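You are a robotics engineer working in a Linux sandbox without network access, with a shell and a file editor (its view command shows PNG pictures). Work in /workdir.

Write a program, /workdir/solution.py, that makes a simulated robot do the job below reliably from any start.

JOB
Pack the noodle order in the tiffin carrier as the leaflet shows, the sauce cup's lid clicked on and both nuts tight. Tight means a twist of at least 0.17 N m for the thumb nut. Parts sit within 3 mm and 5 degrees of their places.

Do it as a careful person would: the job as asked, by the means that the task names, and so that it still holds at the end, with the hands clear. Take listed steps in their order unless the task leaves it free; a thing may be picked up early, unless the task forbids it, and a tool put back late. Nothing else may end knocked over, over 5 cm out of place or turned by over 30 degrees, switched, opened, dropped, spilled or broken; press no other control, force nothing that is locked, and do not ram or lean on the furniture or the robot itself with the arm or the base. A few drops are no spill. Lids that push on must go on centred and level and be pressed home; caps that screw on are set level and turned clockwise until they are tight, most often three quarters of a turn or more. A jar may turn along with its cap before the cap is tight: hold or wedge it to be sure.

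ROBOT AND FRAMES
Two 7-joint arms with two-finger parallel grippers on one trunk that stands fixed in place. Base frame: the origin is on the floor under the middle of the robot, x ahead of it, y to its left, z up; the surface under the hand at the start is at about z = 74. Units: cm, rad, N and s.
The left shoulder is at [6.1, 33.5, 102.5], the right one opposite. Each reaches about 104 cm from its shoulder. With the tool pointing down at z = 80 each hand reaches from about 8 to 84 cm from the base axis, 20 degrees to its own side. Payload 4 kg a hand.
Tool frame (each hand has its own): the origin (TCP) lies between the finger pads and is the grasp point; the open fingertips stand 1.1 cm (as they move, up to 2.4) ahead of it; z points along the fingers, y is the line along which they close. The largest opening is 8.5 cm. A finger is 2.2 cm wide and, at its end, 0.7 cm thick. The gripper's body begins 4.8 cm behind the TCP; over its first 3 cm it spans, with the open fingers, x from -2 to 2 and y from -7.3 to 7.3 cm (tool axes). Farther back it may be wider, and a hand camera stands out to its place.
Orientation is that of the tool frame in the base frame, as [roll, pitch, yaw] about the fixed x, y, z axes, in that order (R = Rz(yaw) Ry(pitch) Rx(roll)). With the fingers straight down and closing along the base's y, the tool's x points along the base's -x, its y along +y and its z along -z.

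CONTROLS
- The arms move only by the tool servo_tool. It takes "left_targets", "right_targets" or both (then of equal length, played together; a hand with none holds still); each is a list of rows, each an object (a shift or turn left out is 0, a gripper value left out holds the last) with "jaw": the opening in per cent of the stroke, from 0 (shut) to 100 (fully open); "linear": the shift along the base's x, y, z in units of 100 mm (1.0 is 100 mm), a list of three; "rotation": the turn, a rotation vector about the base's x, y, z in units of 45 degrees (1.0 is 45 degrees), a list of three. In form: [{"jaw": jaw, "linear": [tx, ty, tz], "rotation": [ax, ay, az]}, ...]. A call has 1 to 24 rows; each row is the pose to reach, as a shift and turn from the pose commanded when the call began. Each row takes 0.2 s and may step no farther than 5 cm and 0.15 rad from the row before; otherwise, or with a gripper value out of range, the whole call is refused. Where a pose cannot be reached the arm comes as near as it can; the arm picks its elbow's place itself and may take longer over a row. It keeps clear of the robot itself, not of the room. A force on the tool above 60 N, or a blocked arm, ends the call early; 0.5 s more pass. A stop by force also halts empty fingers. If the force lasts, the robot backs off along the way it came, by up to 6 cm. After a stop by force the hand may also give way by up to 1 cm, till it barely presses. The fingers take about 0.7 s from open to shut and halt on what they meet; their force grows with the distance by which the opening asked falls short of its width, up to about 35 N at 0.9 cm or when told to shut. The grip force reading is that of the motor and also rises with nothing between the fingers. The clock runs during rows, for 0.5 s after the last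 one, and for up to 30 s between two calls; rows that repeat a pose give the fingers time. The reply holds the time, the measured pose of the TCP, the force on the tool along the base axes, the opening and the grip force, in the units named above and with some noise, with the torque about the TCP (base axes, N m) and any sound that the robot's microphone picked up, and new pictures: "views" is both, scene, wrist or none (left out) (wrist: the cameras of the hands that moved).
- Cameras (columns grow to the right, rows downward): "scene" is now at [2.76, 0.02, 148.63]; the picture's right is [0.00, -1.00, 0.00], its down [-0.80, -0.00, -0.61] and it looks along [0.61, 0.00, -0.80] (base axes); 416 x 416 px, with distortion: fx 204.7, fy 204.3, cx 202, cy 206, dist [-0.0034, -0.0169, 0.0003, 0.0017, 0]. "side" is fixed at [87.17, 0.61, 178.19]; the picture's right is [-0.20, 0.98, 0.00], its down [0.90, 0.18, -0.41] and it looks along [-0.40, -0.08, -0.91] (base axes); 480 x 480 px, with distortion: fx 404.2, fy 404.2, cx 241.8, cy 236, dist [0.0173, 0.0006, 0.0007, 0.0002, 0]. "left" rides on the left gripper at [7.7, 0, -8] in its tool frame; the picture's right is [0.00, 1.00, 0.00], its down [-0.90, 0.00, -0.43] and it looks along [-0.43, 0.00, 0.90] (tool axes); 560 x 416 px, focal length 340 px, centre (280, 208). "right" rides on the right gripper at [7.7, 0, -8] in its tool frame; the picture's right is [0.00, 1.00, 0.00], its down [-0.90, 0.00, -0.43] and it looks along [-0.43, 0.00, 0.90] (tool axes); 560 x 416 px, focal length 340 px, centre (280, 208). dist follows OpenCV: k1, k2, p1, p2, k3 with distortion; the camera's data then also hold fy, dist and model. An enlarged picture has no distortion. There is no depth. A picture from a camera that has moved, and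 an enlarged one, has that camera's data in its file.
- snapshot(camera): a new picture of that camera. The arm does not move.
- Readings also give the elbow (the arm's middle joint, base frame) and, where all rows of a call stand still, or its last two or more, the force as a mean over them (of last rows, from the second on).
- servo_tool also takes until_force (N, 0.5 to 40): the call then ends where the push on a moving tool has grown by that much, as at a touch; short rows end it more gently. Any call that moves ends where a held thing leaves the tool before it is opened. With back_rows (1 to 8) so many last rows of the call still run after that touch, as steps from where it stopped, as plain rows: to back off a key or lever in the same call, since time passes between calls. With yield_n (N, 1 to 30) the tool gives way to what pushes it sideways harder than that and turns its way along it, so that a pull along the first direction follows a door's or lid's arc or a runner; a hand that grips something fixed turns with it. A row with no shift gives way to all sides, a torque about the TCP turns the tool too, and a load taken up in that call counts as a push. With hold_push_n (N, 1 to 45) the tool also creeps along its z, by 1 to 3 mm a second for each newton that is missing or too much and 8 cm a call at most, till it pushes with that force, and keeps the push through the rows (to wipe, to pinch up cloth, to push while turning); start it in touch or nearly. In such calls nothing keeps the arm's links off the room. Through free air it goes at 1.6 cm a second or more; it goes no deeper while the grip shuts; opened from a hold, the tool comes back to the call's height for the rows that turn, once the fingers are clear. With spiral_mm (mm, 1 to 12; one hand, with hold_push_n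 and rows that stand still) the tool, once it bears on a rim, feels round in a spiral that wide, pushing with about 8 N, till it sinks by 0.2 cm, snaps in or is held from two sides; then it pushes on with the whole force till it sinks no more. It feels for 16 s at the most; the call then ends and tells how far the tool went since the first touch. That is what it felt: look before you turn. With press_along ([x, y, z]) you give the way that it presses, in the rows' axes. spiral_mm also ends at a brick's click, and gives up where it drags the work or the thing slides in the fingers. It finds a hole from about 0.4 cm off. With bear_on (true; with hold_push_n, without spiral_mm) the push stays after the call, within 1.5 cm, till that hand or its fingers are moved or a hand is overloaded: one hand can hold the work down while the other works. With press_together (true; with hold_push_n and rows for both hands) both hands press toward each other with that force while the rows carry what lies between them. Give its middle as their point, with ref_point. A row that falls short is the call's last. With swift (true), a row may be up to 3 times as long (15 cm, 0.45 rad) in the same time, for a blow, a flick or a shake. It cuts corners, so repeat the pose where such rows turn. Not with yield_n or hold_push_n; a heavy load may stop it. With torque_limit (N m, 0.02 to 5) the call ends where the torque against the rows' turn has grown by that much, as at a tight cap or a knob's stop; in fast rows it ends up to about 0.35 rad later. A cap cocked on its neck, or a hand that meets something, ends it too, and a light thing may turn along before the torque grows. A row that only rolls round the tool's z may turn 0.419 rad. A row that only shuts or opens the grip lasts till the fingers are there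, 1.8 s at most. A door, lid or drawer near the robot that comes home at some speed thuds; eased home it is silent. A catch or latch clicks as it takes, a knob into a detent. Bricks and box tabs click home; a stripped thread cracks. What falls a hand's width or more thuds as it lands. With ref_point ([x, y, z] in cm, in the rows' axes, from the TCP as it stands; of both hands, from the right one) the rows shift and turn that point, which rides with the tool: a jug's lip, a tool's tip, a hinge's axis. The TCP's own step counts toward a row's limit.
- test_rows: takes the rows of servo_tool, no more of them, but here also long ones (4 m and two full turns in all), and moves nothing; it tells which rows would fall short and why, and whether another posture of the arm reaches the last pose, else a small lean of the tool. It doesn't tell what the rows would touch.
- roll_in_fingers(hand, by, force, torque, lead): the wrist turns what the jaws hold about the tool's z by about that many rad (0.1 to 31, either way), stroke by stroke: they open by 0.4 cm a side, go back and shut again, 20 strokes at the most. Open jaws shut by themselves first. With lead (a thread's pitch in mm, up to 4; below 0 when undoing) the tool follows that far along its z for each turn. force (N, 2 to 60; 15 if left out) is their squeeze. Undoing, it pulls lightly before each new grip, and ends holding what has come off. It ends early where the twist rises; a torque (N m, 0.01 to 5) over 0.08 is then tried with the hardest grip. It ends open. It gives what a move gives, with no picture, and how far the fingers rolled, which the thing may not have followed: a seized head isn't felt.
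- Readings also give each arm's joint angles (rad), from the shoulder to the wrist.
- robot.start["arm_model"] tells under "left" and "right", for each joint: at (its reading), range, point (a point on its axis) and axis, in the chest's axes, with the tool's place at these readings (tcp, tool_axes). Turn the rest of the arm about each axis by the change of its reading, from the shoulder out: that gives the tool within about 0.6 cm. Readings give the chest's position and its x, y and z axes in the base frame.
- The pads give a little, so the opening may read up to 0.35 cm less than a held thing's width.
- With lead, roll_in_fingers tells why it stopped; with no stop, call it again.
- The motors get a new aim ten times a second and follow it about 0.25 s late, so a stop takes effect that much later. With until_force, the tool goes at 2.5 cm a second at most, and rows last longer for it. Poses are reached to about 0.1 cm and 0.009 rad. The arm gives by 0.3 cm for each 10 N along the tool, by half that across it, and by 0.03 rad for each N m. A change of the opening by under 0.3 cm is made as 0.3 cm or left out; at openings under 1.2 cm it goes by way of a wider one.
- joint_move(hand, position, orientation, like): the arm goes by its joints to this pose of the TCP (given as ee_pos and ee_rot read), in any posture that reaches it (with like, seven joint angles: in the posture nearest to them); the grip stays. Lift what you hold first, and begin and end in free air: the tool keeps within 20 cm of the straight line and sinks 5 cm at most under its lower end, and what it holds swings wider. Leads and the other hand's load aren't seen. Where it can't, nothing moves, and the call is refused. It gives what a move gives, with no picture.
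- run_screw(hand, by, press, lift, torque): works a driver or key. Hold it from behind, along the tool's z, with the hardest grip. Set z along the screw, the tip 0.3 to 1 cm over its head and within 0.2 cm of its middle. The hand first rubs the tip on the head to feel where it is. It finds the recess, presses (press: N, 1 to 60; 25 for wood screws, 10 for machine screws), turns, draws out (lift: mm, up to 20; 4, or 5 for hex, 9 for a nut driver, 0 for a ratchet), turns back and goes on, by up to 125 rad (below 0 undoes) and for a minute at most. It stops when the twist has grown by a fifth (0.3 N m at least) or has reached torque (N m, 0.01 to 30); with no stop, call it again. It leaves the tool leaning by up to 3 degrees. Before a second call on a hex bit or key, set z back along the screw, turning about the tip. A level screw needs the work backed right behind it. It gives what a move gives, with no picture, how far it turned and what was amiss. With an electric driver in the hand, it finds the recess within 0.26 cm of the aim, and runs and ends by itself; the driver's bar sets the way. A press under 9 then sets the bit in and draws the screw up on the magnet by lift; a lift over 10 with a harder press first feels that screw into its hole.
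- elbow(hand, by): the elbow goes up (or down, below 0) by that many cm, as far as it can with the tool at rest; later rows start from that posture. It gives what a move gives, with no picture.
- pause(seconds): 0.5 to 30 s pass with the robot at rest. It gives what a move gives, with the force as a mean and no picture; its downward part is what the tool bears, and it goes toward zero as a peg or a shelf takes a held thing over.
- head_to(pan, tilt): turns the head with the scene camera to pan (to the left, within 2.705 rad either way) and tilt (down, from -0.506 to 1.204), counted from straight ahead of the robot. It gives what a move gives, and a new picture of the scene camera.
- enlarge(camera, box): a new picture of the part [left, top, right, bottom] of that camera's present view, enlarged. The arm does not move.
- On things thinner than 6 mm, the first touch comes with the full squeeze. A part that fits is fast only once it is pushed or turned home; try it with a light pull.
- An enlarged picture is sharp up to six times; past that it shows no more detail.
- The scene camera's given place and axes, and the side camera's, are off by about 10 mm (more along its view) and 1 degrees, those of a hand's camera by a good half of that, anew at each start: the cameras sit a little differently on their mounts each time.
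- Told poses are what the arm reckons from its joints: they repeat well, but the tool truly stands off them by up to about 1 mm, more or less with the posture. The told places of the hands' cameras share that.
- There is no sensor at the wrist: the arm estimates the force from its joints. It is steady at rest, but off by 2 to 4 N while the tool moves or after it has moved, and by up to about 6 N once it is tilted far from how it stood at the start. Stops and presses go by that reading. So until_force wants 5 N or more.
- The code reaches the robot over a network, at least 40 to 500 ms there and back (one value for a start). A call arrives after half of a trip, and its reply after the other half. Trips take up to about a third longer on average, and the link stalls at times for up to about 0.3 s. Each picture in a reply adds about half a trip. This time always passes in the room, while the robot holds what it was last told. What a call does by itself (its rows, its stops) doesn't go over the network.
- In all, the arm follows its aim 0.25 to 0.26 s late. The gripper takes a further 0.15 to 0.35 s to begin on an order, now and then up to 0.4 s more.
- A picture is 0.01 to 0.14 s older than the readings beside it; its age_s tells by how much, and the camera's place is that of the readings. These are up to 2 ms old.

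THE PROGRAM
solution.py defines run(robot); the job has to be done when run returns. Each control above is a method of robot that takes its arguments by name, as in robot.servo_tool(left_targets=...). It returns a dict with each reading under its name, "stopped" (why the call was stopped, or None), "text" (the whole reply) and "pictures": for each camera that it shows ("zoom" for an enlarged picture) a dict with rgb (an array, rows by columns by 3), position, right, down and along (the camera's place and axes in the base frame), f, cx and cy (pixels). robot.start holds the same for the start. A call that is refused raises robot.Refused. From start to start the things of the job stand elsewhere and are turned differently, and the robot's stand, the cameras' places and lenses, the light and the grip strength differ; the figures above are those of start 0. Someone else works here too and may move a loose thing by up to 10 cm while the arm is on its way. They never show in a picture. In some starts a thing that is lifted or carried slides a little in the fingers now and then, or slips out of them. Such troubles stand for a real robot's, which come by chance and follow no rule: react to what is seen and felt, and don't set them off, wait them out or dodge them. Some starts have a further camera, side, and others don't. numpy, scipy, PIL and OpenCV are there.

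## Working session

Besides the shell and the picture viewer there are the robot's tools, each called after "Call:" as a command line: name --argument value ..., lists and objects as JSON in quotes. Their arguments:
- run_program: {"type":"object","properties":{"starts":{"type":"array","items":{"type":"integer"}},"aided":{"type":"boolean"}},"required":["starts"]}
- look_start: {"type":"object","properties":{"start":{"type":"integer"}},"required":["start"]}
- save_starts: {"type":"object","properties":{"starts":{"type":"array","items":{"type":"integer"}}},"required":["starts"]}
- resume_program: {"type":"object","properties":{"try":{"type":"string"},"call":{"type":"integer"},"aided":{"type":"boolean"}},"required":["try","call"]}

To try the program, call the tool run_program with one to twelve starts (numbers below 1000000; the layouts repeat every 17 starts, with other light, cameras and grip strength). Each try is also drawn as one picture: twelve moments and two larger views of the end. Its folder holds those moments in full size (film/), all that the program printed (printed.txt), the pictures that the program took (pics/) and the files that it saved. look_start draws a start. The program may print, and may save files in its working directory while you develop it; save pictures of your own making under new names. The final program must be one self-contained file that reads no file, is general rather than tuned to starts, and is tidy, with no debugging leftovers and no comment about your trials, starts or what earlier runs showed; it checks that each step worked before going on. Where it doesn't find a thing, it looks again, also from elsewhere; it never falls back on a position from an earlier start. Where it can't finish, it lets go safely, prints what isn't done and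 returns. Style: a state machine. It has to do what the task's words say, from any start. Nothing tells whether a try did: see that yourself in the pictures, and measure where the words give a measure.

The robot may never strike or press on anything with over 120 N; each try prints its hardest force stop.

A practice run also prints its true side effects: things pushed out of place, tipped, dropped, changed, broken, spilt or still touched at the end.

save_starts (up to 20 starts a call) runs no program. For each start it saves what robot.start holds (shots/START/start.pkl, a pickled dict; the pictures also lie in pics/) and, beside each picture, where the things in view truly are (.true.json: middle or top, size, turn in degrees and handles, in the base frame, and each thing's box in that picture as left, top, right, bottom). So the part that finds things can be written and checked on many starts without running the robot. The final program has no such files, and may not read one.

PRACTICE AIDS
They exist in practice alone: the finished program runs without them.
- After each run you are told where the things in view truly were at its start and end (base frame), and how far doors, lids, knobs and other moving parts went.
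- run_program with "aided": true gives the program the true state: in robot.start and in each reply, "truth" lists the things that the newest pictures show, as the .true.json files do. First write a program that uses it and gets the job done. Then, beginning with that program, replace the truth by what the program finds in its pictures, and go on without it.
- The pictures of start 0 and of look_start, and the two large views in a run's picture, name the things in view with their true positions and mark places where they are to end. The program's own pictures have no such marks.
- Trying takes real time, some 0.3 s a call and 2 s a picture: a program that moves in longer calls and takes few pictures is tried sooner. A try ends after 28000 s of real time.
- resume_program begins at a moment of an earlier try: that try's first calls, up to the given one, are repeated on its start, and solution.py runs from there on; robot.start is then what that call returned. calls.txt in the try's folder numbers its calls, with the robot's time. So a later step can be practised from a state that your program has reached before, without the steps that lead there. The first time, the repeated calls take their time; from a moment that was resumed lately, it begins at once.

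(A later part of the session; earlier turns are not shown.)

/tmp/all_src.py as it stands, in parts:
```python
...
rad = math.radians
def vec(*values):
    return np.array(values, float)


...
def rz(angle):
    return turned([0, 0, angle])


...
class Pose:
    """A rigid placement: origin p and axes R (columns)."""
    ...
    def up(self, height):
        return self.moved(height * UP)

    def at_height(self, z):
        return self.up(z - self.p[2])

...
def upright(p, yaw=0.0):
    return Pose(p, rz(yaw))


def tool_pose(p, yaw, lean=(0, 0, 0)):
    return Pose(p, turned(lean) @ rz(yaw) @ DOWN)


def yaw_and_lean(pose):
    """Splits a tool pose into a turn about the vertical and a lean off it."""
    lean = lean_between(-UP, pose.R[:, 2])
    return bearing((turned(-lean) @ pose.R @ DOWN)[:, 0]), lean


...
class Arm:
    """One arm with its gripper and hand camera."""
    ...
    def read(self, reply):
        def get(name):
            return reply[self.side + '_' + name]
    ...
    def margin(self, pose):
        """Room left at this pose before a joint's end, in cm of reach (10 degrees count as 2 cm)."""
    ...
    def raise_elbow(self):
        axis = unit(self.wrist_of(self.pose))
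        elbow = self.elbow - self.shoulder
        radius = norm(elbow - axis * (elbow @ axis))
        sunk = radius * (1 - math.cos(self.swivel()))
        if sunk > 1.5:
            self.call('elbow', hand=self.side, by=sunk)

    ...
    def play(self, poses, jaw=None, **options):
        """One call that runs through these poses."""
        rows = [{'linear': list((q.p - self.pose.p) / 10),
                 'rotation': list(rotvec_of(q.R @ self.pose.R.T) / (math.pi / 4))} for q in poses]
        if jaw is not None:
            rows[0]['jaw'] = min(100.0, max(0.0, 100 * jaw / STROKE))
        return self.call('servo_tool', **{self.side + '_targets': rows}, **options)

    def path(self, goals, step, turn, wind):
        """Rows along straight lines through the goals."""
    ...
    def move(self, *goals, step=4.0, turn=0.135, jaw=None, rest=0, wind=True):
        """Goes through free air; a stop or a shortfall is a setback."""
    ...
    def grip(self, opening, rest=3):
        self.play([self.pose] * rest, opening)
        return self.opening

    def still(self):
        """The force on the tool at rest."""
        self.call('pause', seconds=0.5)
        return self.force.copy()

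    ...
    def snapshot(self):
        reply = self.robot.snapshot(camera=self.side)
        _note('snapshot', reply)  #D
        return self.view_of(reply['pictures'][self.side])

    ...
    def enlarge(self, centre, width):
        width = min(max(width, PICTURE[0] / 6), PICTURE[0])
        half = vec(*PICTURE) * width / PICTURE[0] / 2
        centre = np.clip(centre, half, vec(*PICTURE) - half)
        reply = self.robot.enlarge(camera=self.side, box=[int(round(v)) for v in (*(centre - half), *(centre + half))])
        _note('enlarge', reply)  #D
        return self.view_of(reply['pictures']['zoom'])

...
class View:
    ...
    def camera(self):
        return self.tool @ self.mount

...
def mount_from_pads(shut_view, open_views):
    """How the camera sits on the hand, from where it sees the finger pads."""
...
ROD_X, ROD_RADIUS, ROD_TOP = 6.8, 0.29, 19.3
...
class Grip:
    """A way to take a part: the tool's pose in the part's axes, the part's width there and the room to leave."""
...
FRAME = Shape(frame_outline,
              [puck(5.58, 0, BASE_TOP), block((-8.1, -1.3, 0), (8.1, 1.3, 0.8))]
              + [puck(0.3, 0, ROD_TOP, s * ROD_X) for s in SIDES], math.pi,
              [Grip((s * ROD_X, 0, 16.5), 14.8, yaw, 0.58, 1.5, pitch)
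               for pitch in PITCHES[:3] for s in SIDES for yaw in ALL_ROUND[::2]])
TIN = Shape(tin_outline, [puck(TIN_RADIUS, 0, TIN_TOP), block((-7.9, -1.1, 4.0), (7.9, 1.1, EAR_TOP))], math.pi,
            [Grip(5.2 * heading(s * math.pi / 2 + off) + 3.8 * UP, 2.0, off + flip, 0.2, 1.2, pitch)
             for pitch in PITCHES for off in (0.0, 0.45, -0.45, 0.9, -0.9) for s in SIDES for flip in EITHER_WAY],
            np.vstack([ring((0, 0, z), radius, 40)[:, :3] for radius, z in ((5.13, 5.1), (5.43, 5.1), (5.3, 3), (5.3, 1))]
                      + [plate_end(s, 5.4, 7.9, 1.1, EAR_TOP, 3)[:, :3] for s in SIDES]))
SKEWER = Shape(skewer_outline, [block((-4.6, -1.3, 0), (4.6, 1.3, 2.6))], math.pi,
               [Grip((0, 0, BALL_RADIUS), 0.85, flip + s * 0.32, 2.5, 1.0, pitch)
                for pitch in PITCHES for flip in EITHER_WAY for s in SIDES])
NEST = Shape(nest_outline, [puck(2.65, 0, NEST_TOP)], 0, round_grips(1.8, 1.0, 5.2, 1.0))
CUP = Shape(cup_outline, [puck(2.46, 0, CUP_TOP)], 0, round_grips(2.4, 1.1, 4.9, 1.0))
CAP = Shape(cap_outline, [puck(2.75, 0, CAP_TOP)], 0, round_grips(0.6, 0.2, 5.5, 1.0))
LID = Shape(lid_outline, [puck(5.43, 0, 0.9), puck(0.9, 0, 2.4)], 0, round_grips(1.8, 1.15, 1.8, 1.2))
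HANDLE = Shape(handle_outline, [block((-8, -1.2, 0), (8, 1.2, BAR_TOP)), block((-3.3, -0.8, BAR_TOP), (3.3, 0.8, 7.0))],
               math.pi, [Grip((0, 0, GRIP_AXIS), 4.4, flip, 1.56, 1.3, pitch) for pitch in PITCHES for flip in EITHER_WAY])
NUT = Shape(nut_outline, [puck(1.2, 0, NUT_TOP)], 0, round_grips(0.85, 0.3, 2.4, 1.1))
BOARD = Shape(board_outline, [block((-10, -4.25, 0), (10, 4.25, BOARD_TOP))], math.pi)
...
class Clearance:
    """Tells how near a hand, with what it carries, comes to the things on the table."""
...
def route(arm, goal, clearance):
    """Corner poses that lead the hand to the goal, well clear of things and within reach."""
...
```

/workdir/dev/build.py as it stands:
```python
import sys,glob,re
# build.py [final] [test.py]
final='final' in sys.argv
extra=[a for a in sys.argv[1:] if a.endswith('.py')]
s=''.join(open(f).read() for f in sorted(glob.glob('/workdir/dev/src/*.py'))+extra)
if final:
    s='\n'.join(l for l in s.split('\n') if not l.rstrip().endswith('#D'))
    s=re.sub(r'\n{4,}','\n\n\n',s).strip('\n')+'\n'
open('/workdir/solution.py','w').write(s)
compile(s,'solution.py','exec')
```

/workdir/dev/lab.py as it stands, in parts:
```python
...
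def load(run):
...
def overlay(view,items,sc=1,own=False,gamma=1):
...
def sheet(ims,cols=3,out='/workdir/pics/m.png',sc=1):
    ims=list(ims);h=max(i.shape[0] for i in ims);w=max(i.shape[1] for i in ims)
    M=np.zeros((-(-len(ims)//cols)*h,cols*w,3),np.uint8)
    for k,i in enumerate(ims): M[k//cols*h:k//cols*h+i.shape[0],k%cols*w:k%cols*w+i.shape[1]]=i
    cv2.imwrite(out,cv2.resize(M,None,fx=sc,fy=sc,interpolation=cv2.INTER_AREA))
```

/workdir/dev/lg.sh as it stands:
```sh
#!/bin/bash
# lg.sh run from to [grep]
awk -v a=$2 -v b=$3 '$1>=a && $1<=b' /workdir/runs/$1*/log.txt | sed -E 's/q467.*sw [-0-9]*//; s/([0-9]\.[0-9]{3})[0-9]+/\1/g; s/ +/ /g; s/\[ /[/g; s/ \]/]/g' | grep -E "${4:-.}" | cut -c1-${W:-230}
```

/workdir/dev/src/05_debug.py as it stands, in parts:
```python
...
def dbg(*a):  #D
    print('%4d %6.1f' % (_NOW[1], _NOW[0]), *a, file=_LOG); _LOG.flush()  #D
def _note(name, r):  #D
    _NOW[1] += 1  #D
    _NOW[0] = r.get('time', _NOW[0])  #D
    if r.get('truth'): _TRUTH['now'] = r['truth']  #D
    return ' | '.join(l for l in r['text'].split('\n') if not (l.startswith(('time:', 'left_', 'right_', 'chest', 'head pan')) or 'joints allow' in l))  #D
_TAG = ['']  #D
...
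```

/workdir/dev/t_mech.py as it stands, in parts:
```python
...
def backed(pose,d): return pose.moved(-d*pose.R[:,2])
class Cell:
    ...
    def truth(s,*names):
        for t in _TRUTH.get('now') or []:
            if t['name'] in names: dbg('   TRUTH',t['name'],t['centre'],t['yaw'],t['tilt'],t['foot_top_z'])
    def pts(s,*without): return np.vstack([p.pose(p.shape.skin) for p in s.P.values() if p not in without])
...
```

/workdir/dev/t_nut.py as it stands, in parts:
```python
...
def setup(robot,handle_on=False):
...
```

```bash
cd /workdir; W=400 dev/lg.sh 020 0 300 | grep -v "76.4"
```

```text
 0 0.0 free
 1 628.4 r servo [61.35 -12.17 95.53] yaw 127.5 lean [0.48 0.04] F [0.7 0.6 0.36] Tz 0.05 op 3.47 0.0 
 2 629.6 r servo [61.35 -12.17 95.53] yaw 126.0 lean [0.51 -0.02] F [-1.02 -0.04 0.02] Tz 0.01 op 3.47 0.1 
 3 630.8 r servo [61.36 -12.18 95.54] yaw 124.1 lean [0.48 0.01] F [0.83 -0.35 0.12] Tz -0.02 op 3.47 0.0 
 4 631.9 r servo [61.38 -12.21 95.55] yaw 122.4 lean [0.51 -0.06] F [1.98 -0.18 -0.53] Tz -0.03 op 3.47 0.1 
 5 634.3 r servo [61.37 -12.22 95.56] yaw 122.4 lean [0.6 -0.2] F [0.73 -0.89 0.05] Tz -0.09 op 2.37 21.8 
 6 635.6 r servo [61.39 -12.18 95.83] yaw 120.9 lean [0.6 -0.22] F [-0.05 -1.67 5.79] Tz -0.04 op 0.0 17.4 stopped in row 3 (right hand): the held thing left the tool; the commanded pose is now the measured one
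 7 636.8 r servo [61.38 -12.18 95.83] yaw 119.4 lean [0.59 -0.23] F [-0.01 -0.32 -0.58] Tz 0.01 op 0.0 17.8 
 8 636.8 TRUTH tiffin frame [61.8, -5.3, 83.6] -94.0 0 [74.0, 93.3]
 8 636.8 TRUTH thumb nut [61.3, -12.1, 92.8] -28.0 0 [92.1, 93.5]
 9 638.0 r servo [61.39 -12.19 95.83] yaw 117.5 lean [0.58 -0.25] F [-0.5 -0.69 0.76] Tz -0.14 op 0.0 17.7 
 10 639.2 r servo [61.41 -12.22 95.85] yaw 115.7 lean [0.57 -0.27] F [1.02 -0.93 1.14] Tz -0.09 op 0.0 18.1 
 11 639.2 TRUTH tiffin frame [61.8, -5.3, 83.6] -94.0 0 [74.0, 93.3]
 11 639.2 TRUTH thumb nut [61.3, -12.1, 92.8] -28.0 0 [92.1, 93.5]
 12 640.5 r servo [61.41 -12.22 95.85] yaw 114.2 lean [0.57 -0.28] F [0.99 -0.46 0.12] Tz -0.03 op 0.0 17.7 
 13 641.6 r servo [61.41 -12.22 95.85] yaw 112.4 lean [0.6 -0.41] F [1.04 -0.61 0.41] Tz 0.04 op 0.0 18.1 
 14 641.6 TRUTH tiffin frame [61.8, -5.3, 83.6] -94.0 0 [74.0, 93.3]
 14 641.6 TRUTH thumb nut [61.3, -12.1, 92.8] -28.0 0 [92.1, 93.5]
 15 642.9 r servo [61.43 -12.14 95.86] yaw 110.7 lean [0.59 -0.43] F [-0.79 -0.4 0.99] Tz -0.03 op 0.0 17.3 
 16 644.0 r servo [61.44 -12.21 95.84] yaw 108.9 lean [0.58 -0.44] F [0.56 -1.03 -0.27] Tz -0.07 op 0.0 18.0 
 17 644.0 TRUTH tiffin frame [61.8, -5.3, 83.6] -94.0 0 [74.0, 93.3]
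 17 644.0 TRUTH thumb nut [61.3, -12.1, 92.8] -28.0 0 [92.1, 93.5]
 18 645.3 r servo [61.41 -12.23 95.84] yaw 107.2 lean [0.56 -0.46] F [-0.66 -1.57 0.57] Tz 0.00 op 0.0 17.7 
 19 646.5 r servo [61.41 -12.23 95.83] yaw 105.7 lean [0.44 -0.51] F [0.33 -0.4 -0.15] Tz 0.01 op 0.0 18.5 
 20 646.5 TRUTH tiffin frame [61.8, -5.3, 83.6] -94.0 0 [74.0, 93.3]
 20 646.5 TRUTH thumb nut [61.3, -12.1, 92.8] -28.0 0 [92.1, 93.5]
 21 647.7 r servo [61.4 -12.23 95.82] yaw 103.8 lean [0.53 -0.49] F [0.5 0.33 0.06] Tz -0.03 op 0.0 17.7 
 22 648.9 r servo [61.44 -12.13 95.83] yaw 102.1 lean [0.52 -0.51] F [0.51 -0.41 -0.85] Tz 0.02 op 0.0 17.9 
 23 648.9 TRUTH tiffin frame [61.8, -5.3, 83.6] -94.0 0 [74.0, 93.3]
 23 648.9 TRUTH thumb nut [61.3, -12.1, 92.8] -28.0 0 [92.1, 93.5]
 24 650.1 r servo [61.44 -12.14 95.83] yaw 100.2 lean [0.5 -0.53] F [-0.02 -0.65 1.47] Tz 0.04 op 0.0 17.9 
 25 651.3 r servo [61.44 -12.14 95.82] yaw 98.7 lean [0.49 -0.54] F [0.89 -0.22 1.09] Tz 0.24 op 0.0 18.0 
 26 651.3 TRUTH tiffin frame [61.8, -5.3, 83.6] -94.0 0 [74.0, 93.3]
 26 651.3 TRUTH thumb nut [61.3, -12.1, 92.8] -28.0 0 [92.1, 93.5]
 27 652.5 r servo [61.44 -12.14 95.82] yaw 96.9 lean [0.47 -0.55] F [-1.17 -1.32 -1.89] Tz 0.05 op 0.0 17.6 
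 28 653.7 r servo [61.42 -12.17 95.84] yaw 95.1 lean [0.45 -0.57] F [0.66 -0.31 0.12] Tz 0.13 op 0.0 18.2 
 29 653.7 TRUTH tiffin frame [61.8, -5.3, 83.6] -94.0 0 [74.0, 93.3]
 29 653.7 TRUTH thumb nut [61.3, -12.1, 92.8] -28.0 0 [92.1, 93.5]
```

```bash
cd /workdir; 
cat > dev/t_n2.py <<'E'

def run(robot):
    s=C=setup(robot,True);A=C.arms['right'];P=C.P
    def look(tag):
        _TAG[0]=tag;A.snapshot();s.truth('thumb nut','tiffin frame')
    A.move(tool_pose([61.35,-12.17,94.9],rad(110)),step=.3,rest=1,wind=False)
    A.grip(0,6);A.still()
    for k in range(20):
        q=A.pose;A.play([Pose(q.p,rz(-.02)@q.R)]*3);A.still()
        if k%2: look('tq')
E
python3 dev/build.py dev/t_mech.py dev/t_nut.py dev/t_n2.py
```

```text
(no output)
```

Call:
resume_program --try "019_start1" --call 299 --aided true

```text
start 1: the program ran to its end; ended at 677 s after 53 calls; force stops 0; side effects: tf nut1 is still touched; picture: runs/021_start1/film.png
truly, at the start (base frame, cm): tiffin frame middle [61.9, -5.2, 83.6], turned -93.0 degrees; green tin middle [43.9, 29.0, 76.6], turned -113.0 degrees; yellow tin middle [60.0, -25.6, 76.6], turned -78.0 degrees; red tin middle [62.5, 15.4, 76.6], turned -64.0 degrees; meatball skewer middle [37.1, 12.1, 75.3], turned -79.0 degrees; noodle nest middle [51.1, -5.8, 75.9], turned -116.0 degrees; chilli sauce cup middle [52.0, -41.4, 75.4], turned -110.0 degrees; tiffin lid middle [44.4, -24.6, 75.2], turned 158.0 degrees; carrying handle middle [65.4, 33.6, 77.5], turned 31.0 degrees; cup lid middle [75.4, -33.5, 74.5], turned 173.0 degrees; thumb nut middle [76.4, -41.6, 74.7], turned 109.0 degrees; thumb nut middle [67.8, -37.7, 74.7], turned -28.0 degrees; serving board middle [45.8, 0.5, 74.4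], turned -94.0 degrees
truly, at the end (base frame, cm): tiffin frame middle [61.8, -5.3, 83.6], turned -94.0 degrees; green tin middle [61.8, -5.3, 77.4], turned 85.0 degrees; yellow tin middle [61.8, -5.2, 82.2], turned 86.0 degrees; red tin middle [61.8, -5.2, 87.0], turned 86.0 degrees; tiffin lid middle [61.7, -5.1, 90.2], turned 160.0 degrees; carrying handle middle [61.7, -5.2, 93.5], turned -94.0 degrees; thumb nut middle [76.4, -41.6, 74.7], turned 109.0 degrees; thumb nut middle [61.3, -12.1, 92.8], turned -31.0 degrees; serving board middle [45.8, 0.5, 74.4], turned -94.0 degrees; leaflet middle [88.3, -2.5, 87.3], turned -88.0 degrees
```

```bash
cd /workdir; W=400 dev/lg.sh 021 0 300 | grep -v "76.4" | grep -v servo | sed 's/lean.*F/F/'
```

```text
 3 631.9 r pause [61.38 -12.19 94.92] yaw 110.1 F [-0.03 -0.08 0.58] Tz -0.09 op 2.37 21.9 
 5 634.1 r pause [61.38 -12.19 94.92] yaw 109.0 F [-0.64 -0.61 -1.03] Tz 0.18 op 2.37 22.2 
 7 636.3 r pause [61.39 -12.19 94.92] yaw 107.8 F [-0.42 -0.81 0.43] Tz 0.20 op 2.37 22.1 
 8 636.3 TRUTH tiffin frame [61.8, -5.3, 83.6] -94.0 0 [74.0, 93.3]
 8 636.3 TRUTH thumb nut [61.3, -12.1, 92.8] -28.0 0 [92.1, 93.5]
 10 638.6 r pause [61.37 -12.19 94.91] yaw 106.9 F [-0.09 -0.04 1.04] Tz 0.37 op 2.37 22.0 
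 12 640.8 r pause [61.37 -12.19 94.91] yaw 105.5 F [1.17 -1.09 1.84] Tz 0.34 op 2.37 21.6 
 13 640.8 TRUTH tiffin frame [61.8, -5.3, 83.6] -94.0 0 [74.0, 93.3]
 13 640.8 TRUTH thumb nut [61.3, -12.1, 92.8] -29.0 0 [92.1, 93.5]
 15 643.1 r pause [61.37 -12.18 94.91] yaw 104.4 F [-0.01 -0.52 1.46] Tz 0.26 op 2.37 21.7 
 17 645.3 r pause [61.36 -12.19 94.91] yaw 103.6 F [0.62 -1.42 1.29] Tz 0.27 op 2.37 21.8 
 18 645.3 TRUTH tiffin frame [61.8, -5.3, 83.6] -94.0 0 [74.0, 93.3]
 18 645.3 TRUTH thumb nut [61.3, -12.1, 92.8] -30.0 0 [92.1, 93.5]
 20 647.6 r pause [61.37 -12.18 94.92] yaw 102.2 F [0.99 0.17 1.02] Tz 0.21 op 2.4 21.5 
 22 649.8 r pause [61.36 -12.19 94.91] yaw 100.9 F [1.1 -1.57 0.29] Tz 0.23 op 2.4 22.2 
 23 649.8 TRUTH tiffin frame [61.8, -5.3, 83.6] -94.0 0 [74.0, 93.3]
 23 649.8 TRUTH thumb nut [61.3, -12.1, 92.8] -30.0 0 [92.1, 93.5]
 25 652.1 r pause [61.35 -12.18 94.92] yaw 100.0 F [0.02 -1.28 0.24] Tz 0.24 op 2.4 21.9 
 27 654.4 r pause [61.36 -12.18 94.92] yaw 98.8 F [1.92 -1.49 -0.15] Tz 0.18 op 2.4 22.3 
 28 654.4 TRUTH tiffin frame [61.8, -5.3, 83.6] -94.0 0 [74.0, 93.3]
 28 654.4 TRUTH thumb nut [61.3, -12.1, 92.8] -30.0 0 [92.1, 93.5]
 30 656.7 r pause [61.35 -12.16 94.92] yaw 97.4 F [-0.01 0.21 0.51] Tz 0.19 op 2.4 21.4 
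 32 658.9 r pause [61.36 -12.17 94.92] yaw 96.5 F [-1.14 -1.21 -1.4] Tz 0.10 op 2.4 22.6 
 33 658.9 TRUTH tiffin frame [61.8, -5.3, 83.6] -94.0 0 [74.0, 93.3]
 33 658.9 TRUTH thumb nut [61.3, -12.1, 92.8] -31.0 0 [92.1, 93.5]
 35 661.2 r pause [61.35 -12.17 94.92] yaw 95.1 F [0.58 -0.73 -0.87] Tz 0.13 op 2.4 21.7 
 37 663.6 r pause [61.34 -12.18 94.92] yaw 94.2 F [2.02 -0.59 -0.22] Tz 0.07 op 2.4 21.4 
 38 663.6 TRUTH tiffin frame [61.8, -5.3, 83.6] -94.0 0 [74.0, 93.3]
 38 663.6 TRUTH thumb nut [61.3, -12.1, 92.8] -31.0 0 [92.1, 93.5]
 40 665.9 r pause [61.36 -12.17 94.92] yaw 92.8 F [0.28 -0.8 -1.27] Tz 0.17 op 2.4 21.8 
 42 668.1 r pause [61.36 -12.17 94.92] yaw 91.8 F [1. -1.56 -0.39] Tz 0.22 op 2.4 21.6 
 43 668.1 TRUTH tiffin frame [61.8, -5.3, 83.6] -94.0 0 [74.0, 93.3]
 43 668.1 TRUTH thumb nut [61.3, -12.1, 92.8] -31.0 0 [92.1, 93.5]
 45 670.4 r pause [61.35 -12.15 94.92] yaw 90.7 F [-0.27 -0.92 -0.1] Tz 0.15 op 2.4 21.7 
 47 672.6 r pause [61.35 -12.16 94.92] yaw 89.6 F [-0.02 -0.1 -0.84] Tz 0.14 op 2.4 21.7 
 48 672.6 TRUTH tiffin frame [61.8, -5.3, 83.6] -94.0 0 [74.0, 93.3]
 48 672.6 TRUTH thumb nut [61.3, -12.1, 92.8] -31.0 0 [92.1, 93.5]
 50 675.0 r pause [61.35 -12.15 94.92] yaw 88.1 F [0.75 -0.59 1.31] Tz 0.02 op 2.37 21.6 
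 52 677.2 r pause [61.34 -12.15 94.92] yaw 87.2 F [0.34 0.29 1.13] Tz 0.11 op 2.37 22.0 
 53 677.2 TRUTH tiffin frame [61.8, -5.3, 83.6] -94.0 0 [74.0, 93.3]
 53 677.2 TRUTH thumb nut [61.3, -12.1, 92.8] -31.0 0 [92.1, 93.5]
```

```bash
cd /workdir
cat > dev/t_n2.py <<'E'

def run(robot):
    s=C=setup(robot,True);A=C.arms['right'];P=C.P
    def nut():
        r=robot.snapshot(camera='right');_note('s',r)
        return [t['yaw'] for t in r['truth'] if t['name']=='tiffin frame' or t['name']=='thumb nut' and t['centre'][2]>80],r['right_torque'][2]
    A.move(A.pose.up(1.5),tool_pose([61.35,-12.16,97],rad(-10)),rest=1)
    A.move(tool_pose([61.35,-12.16,94.9],rad(-10)),step=.5,rest=1,wind=False)
    A.grip(0,6)
    def turn(a,n=1):
        q=A.pose;A.play([Pose([61.35,-12.16,94.9],rz(-a*(i+1)/n)@q.R) for i in range(n)]);t=[A.torque[2]];y,t2=nut();A.still();t+=[t2,A.torque[2]]
        dbg('TURN tool %.1f'%math.degrees(yaw_and_lean(A.pose)[0]),y,np.array(t),'%.2f'%np.mean(t),A.opening)
    for k in range(5): turn(.5,2)
    for k in range(20): turn(.1)
    for k in range(3): turn(.35)
E
python3 dev/build.py dev/t_mech.py dev/t_nut.py dev/t_n2.py
```

```text
(no output)
```

Call:
resume_program --try "019_start1" --call 296 --aided true

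```text
start 1: the program crashed; ended at 605 s after 6 calls; force stops 0; side effects: tf nut1 is still touched; picture: runs/022_start1/film.png
truly, at the start (base frame, cm): tiffin frame middle [61.9, -5.2, 83.6], turned -93.0 degrees; green tin middle [43.9, 29.0, 76.6], turned -113.0 degrees; yellow tin middle [60.0, -25.6, 76.6], turned -78.0 degrees; red tin middle [62.5, 15.4, 76.6], turned -64.0 degrees; meatball skewer middle [37.1, 12.1, 75.3], turned -79.0 degrees; noodle nest middle [51.1, -5.8, 75.9], turned -116.0 degrees; chilli sauce cup middle [52.0, -41.4, 75.4], turned -110.0 degrees; tiffin lid middle [44.4, -24.6, 75.2], turned 158.0 degrees; carrying handle middle [65.4, 33.6, 77.5], turned 31.0 degrees; cup lid middle [75.4, -33.5, 74.5], turned 173.0 degrees; thumb nut middle [76.4, -41.6, 74.7], turned 109.0 degrees; thumb nut middle [67.8, -37.7, 74.7], turned -28.0 degrees; serving board middle [45.8, 0.5, 74.4], turned -94.0 degrees
truly, at the end (base frame, cm): tiffin frame middle [61.8, -5.3, 83.6], turned -94.0 degrees; green tin middle [61.8, -5.3, 77.4], turned 86.0 degrees; yellow tin middle [61.8, -5.2, 82.2], turned 86.0 degrees; red tin middle [61.8, -5.2, 87.0], turned 86.0 degrees; tiffin lid middle [61.7, -5.1, 90.2], turned 160.0 degrees; carrying handle middle [61.7, -5.2, 93.5], turned -94.0 degrees; thumb nut middle [76.4, -41.6, 74.7], turned 109.0 degrees; thumb nut middle [61.3, -12.1, 92.8], turned 167.0 degrees; serving board middle [45.8, 0.5, 74.4], turned -94.0 degrees; leaflet middle [88.3, -2.5, 87.3], turned -88.0 degrees
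Traceback (most recent call last):
  File "solution.py", line 1048, in run
    for k in range(5): turn(.5,2)
                       ~~~~^^^^^^
  File "solution.py", line 1046, in turn
    q=A.pose;A.play([Pose([61.35,-12.16,94.9],rz(-a*(i+1)/n)@q.R) for i in range(n)]);t=[A.torque[2]];y,t2=nut();A.still();t+=[t2,A.torque[2]]
                                                                                                           ~~~^^
  File "solution.py", line 1041, in nut
    return [t['yaw'] for t in r['truth'] if t['name']=='tiffin frame' or t['name']=='thumb nut' and t['centre'][2]>80],r['right_torque'][2]
                                                                                                                       ~^^^^^^^^^^^^^^^^
KeyError: 'right_torque'
```

```bash
cd /workdir; W=400 dev/lg.sh 022 0 300 "TURN|stop|heard"
```

```text
(no output)
```

```bash
cd /workdir; sed -i "s/,r\['right_torque'\]\[2\]$//; s/y,t2=nut();A.still();t+=\[t2,A.torque\[2\]\]/y=nut();A.still();t+=[A.torque[2]]/" dev/t_n2.py; python3 dev/build.py dev/t_mech.py dev/t_nut.py dev/t_n2.py
```

```text
(no output)
```

Call:
resume_program --try "019_start1" --call 296 --aided true

```text
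start 1: the program ran to its end; ended at 660 s after 88 calls; force stops 0; side effects: tf nut1 is still touched; picture: runs/023_start1/film.png
truly, at the start (base frame, cm): tiffin frame middle [61.9, -5.2, 83.6], turned -93.0 degrees; green tin middle [43.9, 29.0, 76.6], turned -113.0 degrees; yellow tin middle [60.0, -25.6, 76.6], turned -78.0 degrees; red tin middle [62.5, 15.4, 76.6], turned -64.0 degrees; meatball skewer middle [37.1, 12.1, 75.3], turned -79.0 degrees; noodle nest middle [51.1, -5.8, 75.9], turned -116.0 degrees; chilli sauce cup middle [52.0, -41.4, 75.4], turned -110.0 degrees; tiffin lid middle [44.4, -24.6, 75.2], turned 158.0 degrees; carrying handle middle [65.4, 33.6, 77.5], turned 31.0 degrees; cup lid middle [75.4, -33.5, 74.5], turned 173.0 degrees; thumb nut middle [76.4, -41.6, 74.7], turned 109.0 degrees; thumb nut middle [67.8, -37.7, 74.7], turned -28.0 degrees; serving board middle [45.8, 0.5, 74.4], turned -94.0 degrees
truly, at the end (base frame, cm): tiffin frame middle [65.9, -6.0, 84.1], turned -131.0 degrees; green tin middle [65.5, -5.7, 77.8], turned 48.0 degrees; yellow tin middle [65.9, -5.9, 82.6], turned 49.0 degrees; red tin middle [66.1, -6.2, 87.4], turned 49.0 degrees; tiffin lid middle [66.3, -6.3, 90.6], turned 123.0 degrees; carrying handle middle [66.4, -6.5, 93.9], turned -131.0 degrees; thumb nut middle [76.4, -41.6, 74.7], turned 109.0 degrees; thumb nut middle [61.9, -11.7, 93.1], turned -69.0 degrees; serving board middle [45.8, 0.5, 74.4], turned -94.0 degrees; leaflet middle [88.3, -2.5, 87.3], turned -88.0 degrees
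```

```bash
cd /workdir; W=400 dev/lg.sh 023 0 300 "TURN|stop|heard"
```

```text
 7 606.1 TURN tool -38.8 [-94.0, 167.0] [-0.05 -0.02] -0.04 2.37
 10 608.3 TURN tool -67.5 [-94.0, 139.0] [-0.02 -0.02] -0.02 2.37
 13 610.4 TURN tool -96.0 [-94.0, 111.0] [-0.14 -0.13] -0.14 2.37
 16 612.5 TURN tool -124.6 [-94.0, 82.0] [-0.03 -0.03] -0.03 2.37
 19 614.9 TURN tool -153.4 [-94.0, 54.0] [-0.02 -0.03] -0.03 2.37
 22 616.8 TURN tool -158.9 [-94.0, 49.0] [-0.12 -0.13] -0.12 2.37
 25 618.7 TURN tool -164.8 [-94.0, 43.0] [-0.04 -0.03] -0.04 2.37
 28 620.6 TURN tool -170.3 [-94.0, 38.0] [-0.06 -0.07] -0.07 2.37
 31 622.5 TURN tool -176.2 [-94.0, 33.0] [0.01 -0.02] -0.01 2.37
 34 624.4 TURN tool 178.2 [-94.0, 28.0] [0. -0.02] -0.01 2.37
 37 626.3 TURN tool 172.3 [-94.0, 22.0] [0.01 0.01] 0.01 2.32
 40 628.2 TURN tool 166.7 [-94.0, 18.0] [-0.02 -0.07] -0.05 2.32
 43 630.2 TURN tool 160.8 [-94.0, 15.0] [0.13 0.15] 0.14 2.32
 46 632.2 TURN tool 155.0 [-94.0, 9.0] [0.14 0.12] 0.13 2.27
 49 634.1 TURN tool 149.7 [-94.0, 4.0] [-0.03 -0.05] -0.04 2.27
 52 636.0 TURN tool 143.9 [-94.0, -1.0] [0.13 0.07] 0.10 2.27
 55 637.9 TURN tool 138.1 [-94.0, -7.0] [0.11 -0.01] 0.05 2.27
 58 639.8 TURN tool 132.2 [-94.0, -13.0] [-0.05 -0.07] -0.06 2.27
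 61 641.7 TURN tool 126.5 [-94.0, -18.0] [0.14 0.05] 0.10 2.27
 64 643.6 TURN tool 121.0 [-95.0, -23.0] [0.17 0.08] 0.12 2.27
 67 645.5 TURN tool 115.2 [-95.0, -27.0] [0.24 0.12] 0.18 2.27
 70 647.5 TURN tool 109.8 [-96.0, -32.0] [0.39 0.32] 0.35 2.32
 73 649.4 TURN tool 104.1 [-100.0, -36.0] [0.24 0.23] 0.23 2.32
 76 651.4 TURN tool 98.1 [-105.0, -41.0] [0.17 0.2] 0.18 2.32
 79 653.2 TURN tool 92.6 [-110.0, -47.0] [0.07 0.07] 0.07 2.32
 82 655.3 TURN tool 72.4 [-127.0, -64.0] [0.14 0.22] 0.18 2.4
 85 657.3 TURN tool 52.6 [-138.0, -75.0] [0.08 0.07] 0.08 2.43
 88 659.5 TURN tool 32.5 [-131.0, -69.0] [0.29 0.27] 0.28 2.4
```

```bash
cd /workdir
cat > dev/t_n2.py <<'E'

def run(robot):
    s=C=setup(robot,True);A=C.arms['right'];P=C.P;B=C.arms['left']
    def nut():
        r=robot.snapshot(camera='right');_note('s',r)
        return [t['yaw'] for t in r['truth'] if t['name']=='tiffin frame' or t['name']=='thumb nut' and t['centre'][2]>80]
    A.move(A.pose.up(1.5),tool_pose([61.35,-12.16,97],rad(-40)),rest=1)
    A.move(tool_pose([61.35,-12.16,94.9],rad(-40)),step=.5,rest=1,wind=False)
    F=upright([61.8,-5.25,74],rad(86))
    g=Grip((ROD_X,0,18.9),18.3,0,.6,1.2,.5)
    for y,p in((0,.5),(0,-.5),(math.pi,.5),(math.pi,-.5)):
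        g=Grip((ROD_X,0,18.9),18.3,y,.6,1.2,p);q=F@g.pose
        if q.R[1,2]<0 and q.R[1,0]>0: break
    dbg(q,B.margin(q))
    B.move(*route(B,backed(q,6),Clearance(C.pts(),3)),jaw=3,rest=1);_TAG[0]='hold';B.snapshot()
    B.move(q,step=1,rest=1);B.grip(0,5);B.snapshot()
    r=robot.snapshot(camera='scene')
    A.grip(0,6)
    def turn(a,n=1,**k):
        q=A.pose;A.play([Pose([61.35,-12.16,94.9],rz(-a*(i+1)/n)@q.R) for i in range(n)],**k);t=[A.torque[2]];y=nut();A.still();t+=[A.torque[2]]
        dbg('TURN tool %.1f'%math.degrees(yaw_and_lean(A.pose)[0]),y,np.array(t),'%.2f'%np.mean(t),A.opening)
    for k in range(3): turn(.5,2)
    for k in range(4): turn(.6,12,torque_limit=.25)
    for k in range(3): turn(.4,8,torque_limit=.35)
    for k in range(3): turn(.2,2)
E
python3 dev/build.py dev/t_mech.py dev/t_nut.py dev/t_n2.py
```

```text
(no output)
```

Call:
resume_program --try "019_start1" --call 296 --aided true

```text
start 1: the program ran to its end; ended at 656 s after 50 calls; force stops 0; side effects: tf frame is still touched; tf nut1 is still touched; picture: runs/024_start1/film.png
truly, at the start (base frame, cm): tiffin frame middle [61.9, -5.2, 83.6], turned -93.0 degrees; green tin middle [43.9, 29.0, 76.6], turned -113.0 degrees; yellow tin middle [60.0, -25.6, 76.6], turned -78.0 degrees; red tin middle [62.5, 15.4, 76.6], turned -64.0 degrees; meatball skewer middle [37.1, 12.1, 75.3], turned -79.0 degrees; noodle nest middle [51.1, -5.8, 75.9], turned -116.0 degrees; chilli sauce cup middle [52.0, -41.4, 75.4], turned -110.0 degrees; tiffin lid middle [44.4, -24.6, 75.2], turned 158.0 degrees; carrying handle middle [65.4, 33.6, 77.5], turned 31.0 degrees; cup lid middle [75.4, -33.5, 74.5], turned 173.0 degrees; thumb nut middle [76.4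, -41.6, 74.7], turned 109.0 degrees; thumb nut middle [67.8, -37.7, 74.7], turned -28.0 degrees; serving board middle [45.8, 0.5, 74.4], turned -94.0 degrees
truly, at the end (base frame, cm): tiffin frame middle [61.8, -5.4, 83.6], turned -95.0 degrees; green tin middle [61.7, -5.5, 77.4], turned 85.0 degrees; yellow tin middle [61.7, -5.3, 82.2], turned 85.0 degrees; red tin middle [61.7, -5.3, 87.0], turned 85.0 degrees; tiffin lid middle [61.7, -5.2, 90.2], turned 159.0 degrees; carrying handle middle [61.7, -5.3, 93.5], turned -95.0 degrees; thumb nut middle [76.4, -41.6, 74.7], turned 109.0 degrees; thumb nut middle [61.2, -12.2, 92.8], turned -32.0 degrees; serving board middle [45.8, 0.5, 74.4], turned -94.0 degrees; leaflet middle [88.3, -2.5, 87.3], turned -88.0 degrees
```

```bash
cd /workdir; W=260 dev/lg.sh 024 0 300 "TURN|stop|heard| l |<"
```

```text
 3 600.8 <62.35 2.66 94.97 yaw 86.0 tilt 151.4> 9.325
 4 605.2 l servo [52.64 20.66 107.96] yaw -173.0 lean [-15.88 1.31] F [1.2 -1.1 0.6] Tz -0.16 op 2.96 0.1 
 5 608.5 l servo [62.58 5.59 100.21] yaw -94.1 lean [-28.46 2.08] F [2.3 -0.7 -1.1] Tz -0.23 op 2.96 0.0 
 7 610.8 l servo [62.3 2.62 95.01] yaw -94.1 lean [-28.46 2.08] F [0.4 -0.9 0.3] Tz -0.08 op 2.96 0.0 
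 8 613.0 l servo [62.34 2.64 95.02] yaw -94.1 lean [-28.47 1.95] F [1.09 -1.02 0.24] Tz 0.02 op 0.56 20.8 
 13 617.4 TURN tool -68.6 [-94.0, 167.0] [-0.16 -0.16] -0.16 2.4
 16 619.5 TURN tool -97.5 [-94.0, 139.0] [-0.14 -0.14] -0.14 2.4
 19 621.7 TURN tool -126.1 [-95.0, 110.0] [-0.1 -0.12] -0.11 2.4
 22 627.0 TURN tool -160.3 [-94.0, 76.0] [0.06 0.03] 0.04 2.4
 25 631.9 TURN tool 165.2 [-94.0, 42.0] [-0.03 -0.02] -0.03 2.4
 28 636.4 TURN tool 131.0 [-94.0, 8.0] [0.03 0.01] 0.02 2.4
 31 641.7 TURN tool 96.6 [-94.0, -18.0] [-0.03 -0.05] -0.04 2.37
 32 643.4 r servo [61.41 -12.21 94.96] yaw 84.9 lean [-0.28 0.06] F [3.2 -2. -0.5] Tz -0.17 op 2.27 22.2 stopped in row 5 (right hand): the torque grew by the amount asked; the commanded pose is now the measured one
 34 644.6 TURN tool 84.8 [-94.0, -23.0] [-0.17 -0.11] -0.14 2.27
 35 646.6 r servo [61.18 -12.18 94.9] yaw 76.0 lean [-0.56 0.35] F [3.6 0.6 0.6] Tz 0.05 op 2.32 22.2 stopped in row 4 (right hand): the torque grew by the amount asked; the commanded pose is now the measured one
 37 647.7 TURN tool 76.1 [-95.0, -29.0] [0.05 0.05] 0.05 2.32
 38 649.0 r servo [61.19 -12.09 94.89] yaw 71.0 lean [-0.69 0.46] F [0.6 -1.7 1.3] Tz 0.10 op 2.37 21.4 stopped in row 3 (right hand): the torque grew by the amount asked; the commanded pose is now the measured one
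 40 650.1 TURN tool 71.0 [-95.0, -31.0] [0.1 0.13] 0.12 2.37
 43 652.2 TURN tool 60.1 [-95.0, -31.0] [0.24 0.2] 0.22 2.4
 46 654.4 TURN tool 48.4 [-95.0, -30.0] [0.08 0.06] 0.07 2.37
 49 656.5 TURN tool 37.1 [-95.0, -32.0] [0.44 0.41] 0.42 2.32
```

```bash
cd /workdir
cd dev; python3 - <<'E'
from lab import *
V=[v for v in load('012_start2') if v.tag=='survey']
for v in V: print(v.side,v.tool,v.camera.p)
sheet([overlay(v,[]) for v in V],4,sc=.7)
E
```

```text
left <40.63 39.37 103.92 yaw 135.1 tilt 179.9> [ 35.643  44.196 112.144]
left <66.70 35.34 103.85 yaw 135.2 tilt 179.9> [ 61.704  40.156 112.074]
left <61.63 18.25 100.46 yaw 134.7 tilt 165.7> [ 55.347  24.371 106.694]
left <42.80 17.10 103.98 yaw 120.2 tilt 179.6> [ 39.225  23.105 112.163]
right <40.62 -47.34 103.89 yaw -135.1 tilt 180.0> [ 35.624 -52.878 111.896]
right <67.02 -45.17 103.95 yaw -149.9 tilt 179.7> [ 60.82  -49.245 111.992]
right <68.64 -23.31 103.89 yaw -135.2 tilt 179.7> [ 63.605 -28.866 111.859]
right <40.66 -23.37 103.94 yaw -135.1 tilt 179.9> [ 35.647 -28.913 111.931]
```

View /workdir/pics/m.png

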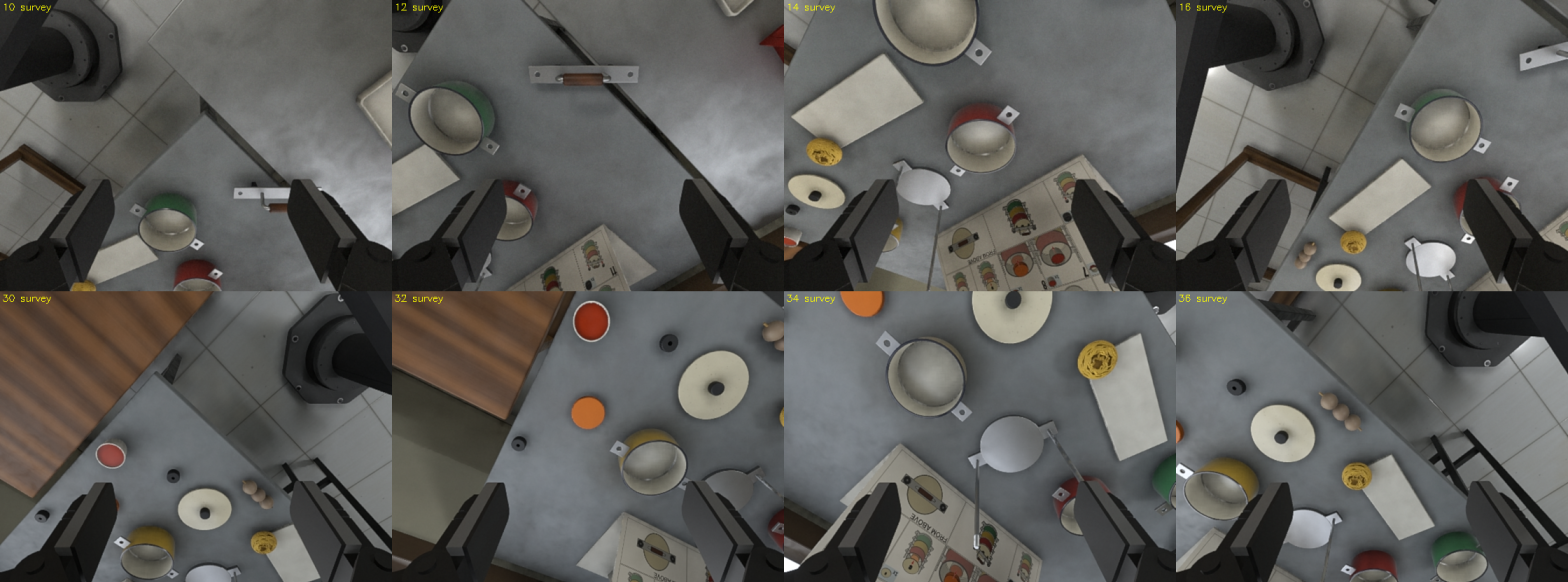

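```bash
cd /workdir; cat dev/leaf.py | head -20; python3 - <<'E'
import json,glob
for k in range(17):
    T={}
    for f in glob.glob('/workdir/shots/%d/pics/*.true.json'%k):
        d=json.load(open(f))
        for t in (d if isinstance(d,list) else d.get('things',d)): T[t['name']]=t
    l=T['leaflet'];b=T['serving board']
    print(k,{a:l[a] for a in l if a in('centre','size','yaw','tilt')},b['centre'],b['yaw'],sorted(set(T)-{'leaflet','serving board','tiffin frame','green tin','yellow tin','red tin','meatball skewer','noodle nest','chilli sauce cup','tiffin lid','carrying handle','cup lid','thumb nut'}))
print(l)
E
```

```text
import pickle,cv2,numpy as np
for s in range(17):
    d=pickle.load(open(f'shots/{s}/start.pkl','rb'))
    cv2.imwrite(f'pics/s{s}.png',d['pictures']['side']['rgb'][...,::-1])
    cv2.imwrite(f'pics/c{s}.png',d['pictures']['scene']['rgb'][...,::-1])Traceback (most recent call last):
  File "<stdin>", line 7, in <module>
KeyError: 'leaflet'
```

```bash
cd /workdir; python3 - <<'E'
import json,glob
f=sorted(glob.glob('/workdir/shots/3/pics/*.true.json'));print(f)
d=json.load(open(f[0]));print(type(d),str(d)[:600])
import sys;sys.path.insert(0,'dev')
from lab import *
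for run in ('012_start2','016_start1'):
    seen={}
    for v in load(run):
        for t in v.truth or []: seen[t['name']]=t
    print(list(seen));print(seen.get('leaflet'))
E
```

```text
['/workdir/shots/3/pics/000_left.true.json', '/workdir/shots/3/pics/000_right.true.json', '/workdir/shots/3/pics/000_scene.true.json', '/workdir/shots/3/pics/000_side.true.json']
<class 'dict'> {'time_s': 0.0, 'things': [{'name': 'tiffin frame', 'centre': [63.3, -3.6, 83.6], 'size': [16.2, 11.2, 19.3], 'yaw': -118.0, 'tilt': 0, 'foot_top_z': [74.0, 93.3], 'box': [129, 267, 278, 416]}, {'name': 'green tin', 'centre': [44.8, 26.5, 76.6], 'size': [15.8, 10.8, 5.2], 'yaw': 5.0, 'tilt': 0, 'foot_top_z': [74.0, 79.2], 'box': [416, 126, 531, 255]}, {'name': 'yellow tin', 'centre': [66.8, -25.3, 76.6], 'size': [15.8, 10.8, 5.2], 'yaw': -96.0, 'tilt': 0, 'foot_top_z': [74.0, 79.2], 'box': [12, 289, 100, 356]}, {'name': 'red tin', 'centre': [64.9, 16.8, 76.6], 'size': [15.8, 10.8, 5.2], 'yaw':
['tiffin frame', 'green tin', 'yellow tin', 'red tin', 'meatball skewer', 'noodle nest', 'chilli sauce cup', 'tiffin lid', 'carrying handle', 'cup lid', 'thumb nut', 'gear guard', 'noodle tray', 'serving board', 'leaflet', 'clamp bar', 'bearing block', 'handle board']
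{'name': 'leaflet', 'centre': [97.5, -4.7, 87.3], 'size': [42.0, 19.3, 26.5], 'yaw': -93.0, 'tilt': 0, 'foot_top_z': [74.0, 100.5]}
['tiffin frame', 'green tin', 'yellow tin', 'red tin', 'meatball skewer', 'noodle nest', 'chilli sauce cup', 'tiffin lid', 'carrying handle', 'cup lid', 'thumb nut', 'handle board', 'table number', 'tomato sauce bottle', 'serving board', 'leaflet', 'noodle tray', 'slotted stand']
{'name': 'leaflet', 'centre': [88.3, -2.5, 87.3], 'size': [42.0, 19.3, 26.5], 'yaw': -88.0, 'tilt': 0, 'foot_top_z': [74.0, 100.5]}
```

```bash
cd /workdir; cat > dev/t_data.py <<'E'

NAMES={'tiffin frame':FRAME,'green tin':TIN,'yellow tin':TIN,'red tin':TIN,'meatball skewer':SKEWER,'noodle nest':NEST,'chilli sauce cup':CUP,'tiffin lid':LID,'carrying handle':HANDLE,'cup lid':CAP,'thumb nut':NUT,'serving board':BOARD}
SURVEY={'left':((40,38,-45),(63,38,-35),(58,14,-40),(38,14,-55)),'right':((40,-46,45),(65,-46,30),(62,-22,45),(38,-22,55))}
def run(robot):
    arms={s:Arm(robot,s) for s in('left','right')}
    for A in arms.values(): A.move(A.pose.at_height(106),tool_pose([40,A.sign*42,106],A.sign*-rad(45)))
    for A in arms.values():
        A.read(arms['right'].reply);A.raise_elbow()
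        _TAG[0]='pads'
        o=[A.enlarge(vec(130,326),220),A.enlarge(vec(430,326),220)]
        A.grip(0,6);sh=A.enlarge(vec(280,297),180);A.grip(8.6,6)
        A.mount,jobs,share=mount_from_pads(sh,o);dbg('pads',share)
        _TAG[0]='survey'
        for x,y,yaw in SURVEY[A.side]:
            A.move(tool_pose([x,y,106],rad(yaw)),rest=1);A.snapshot()
        A.move(tool_pose([40,A.sign*42,106],A.sign*-rad(45)))
E
python3 dev/build.py dev/t_data.py
```

```text
(no output)
```

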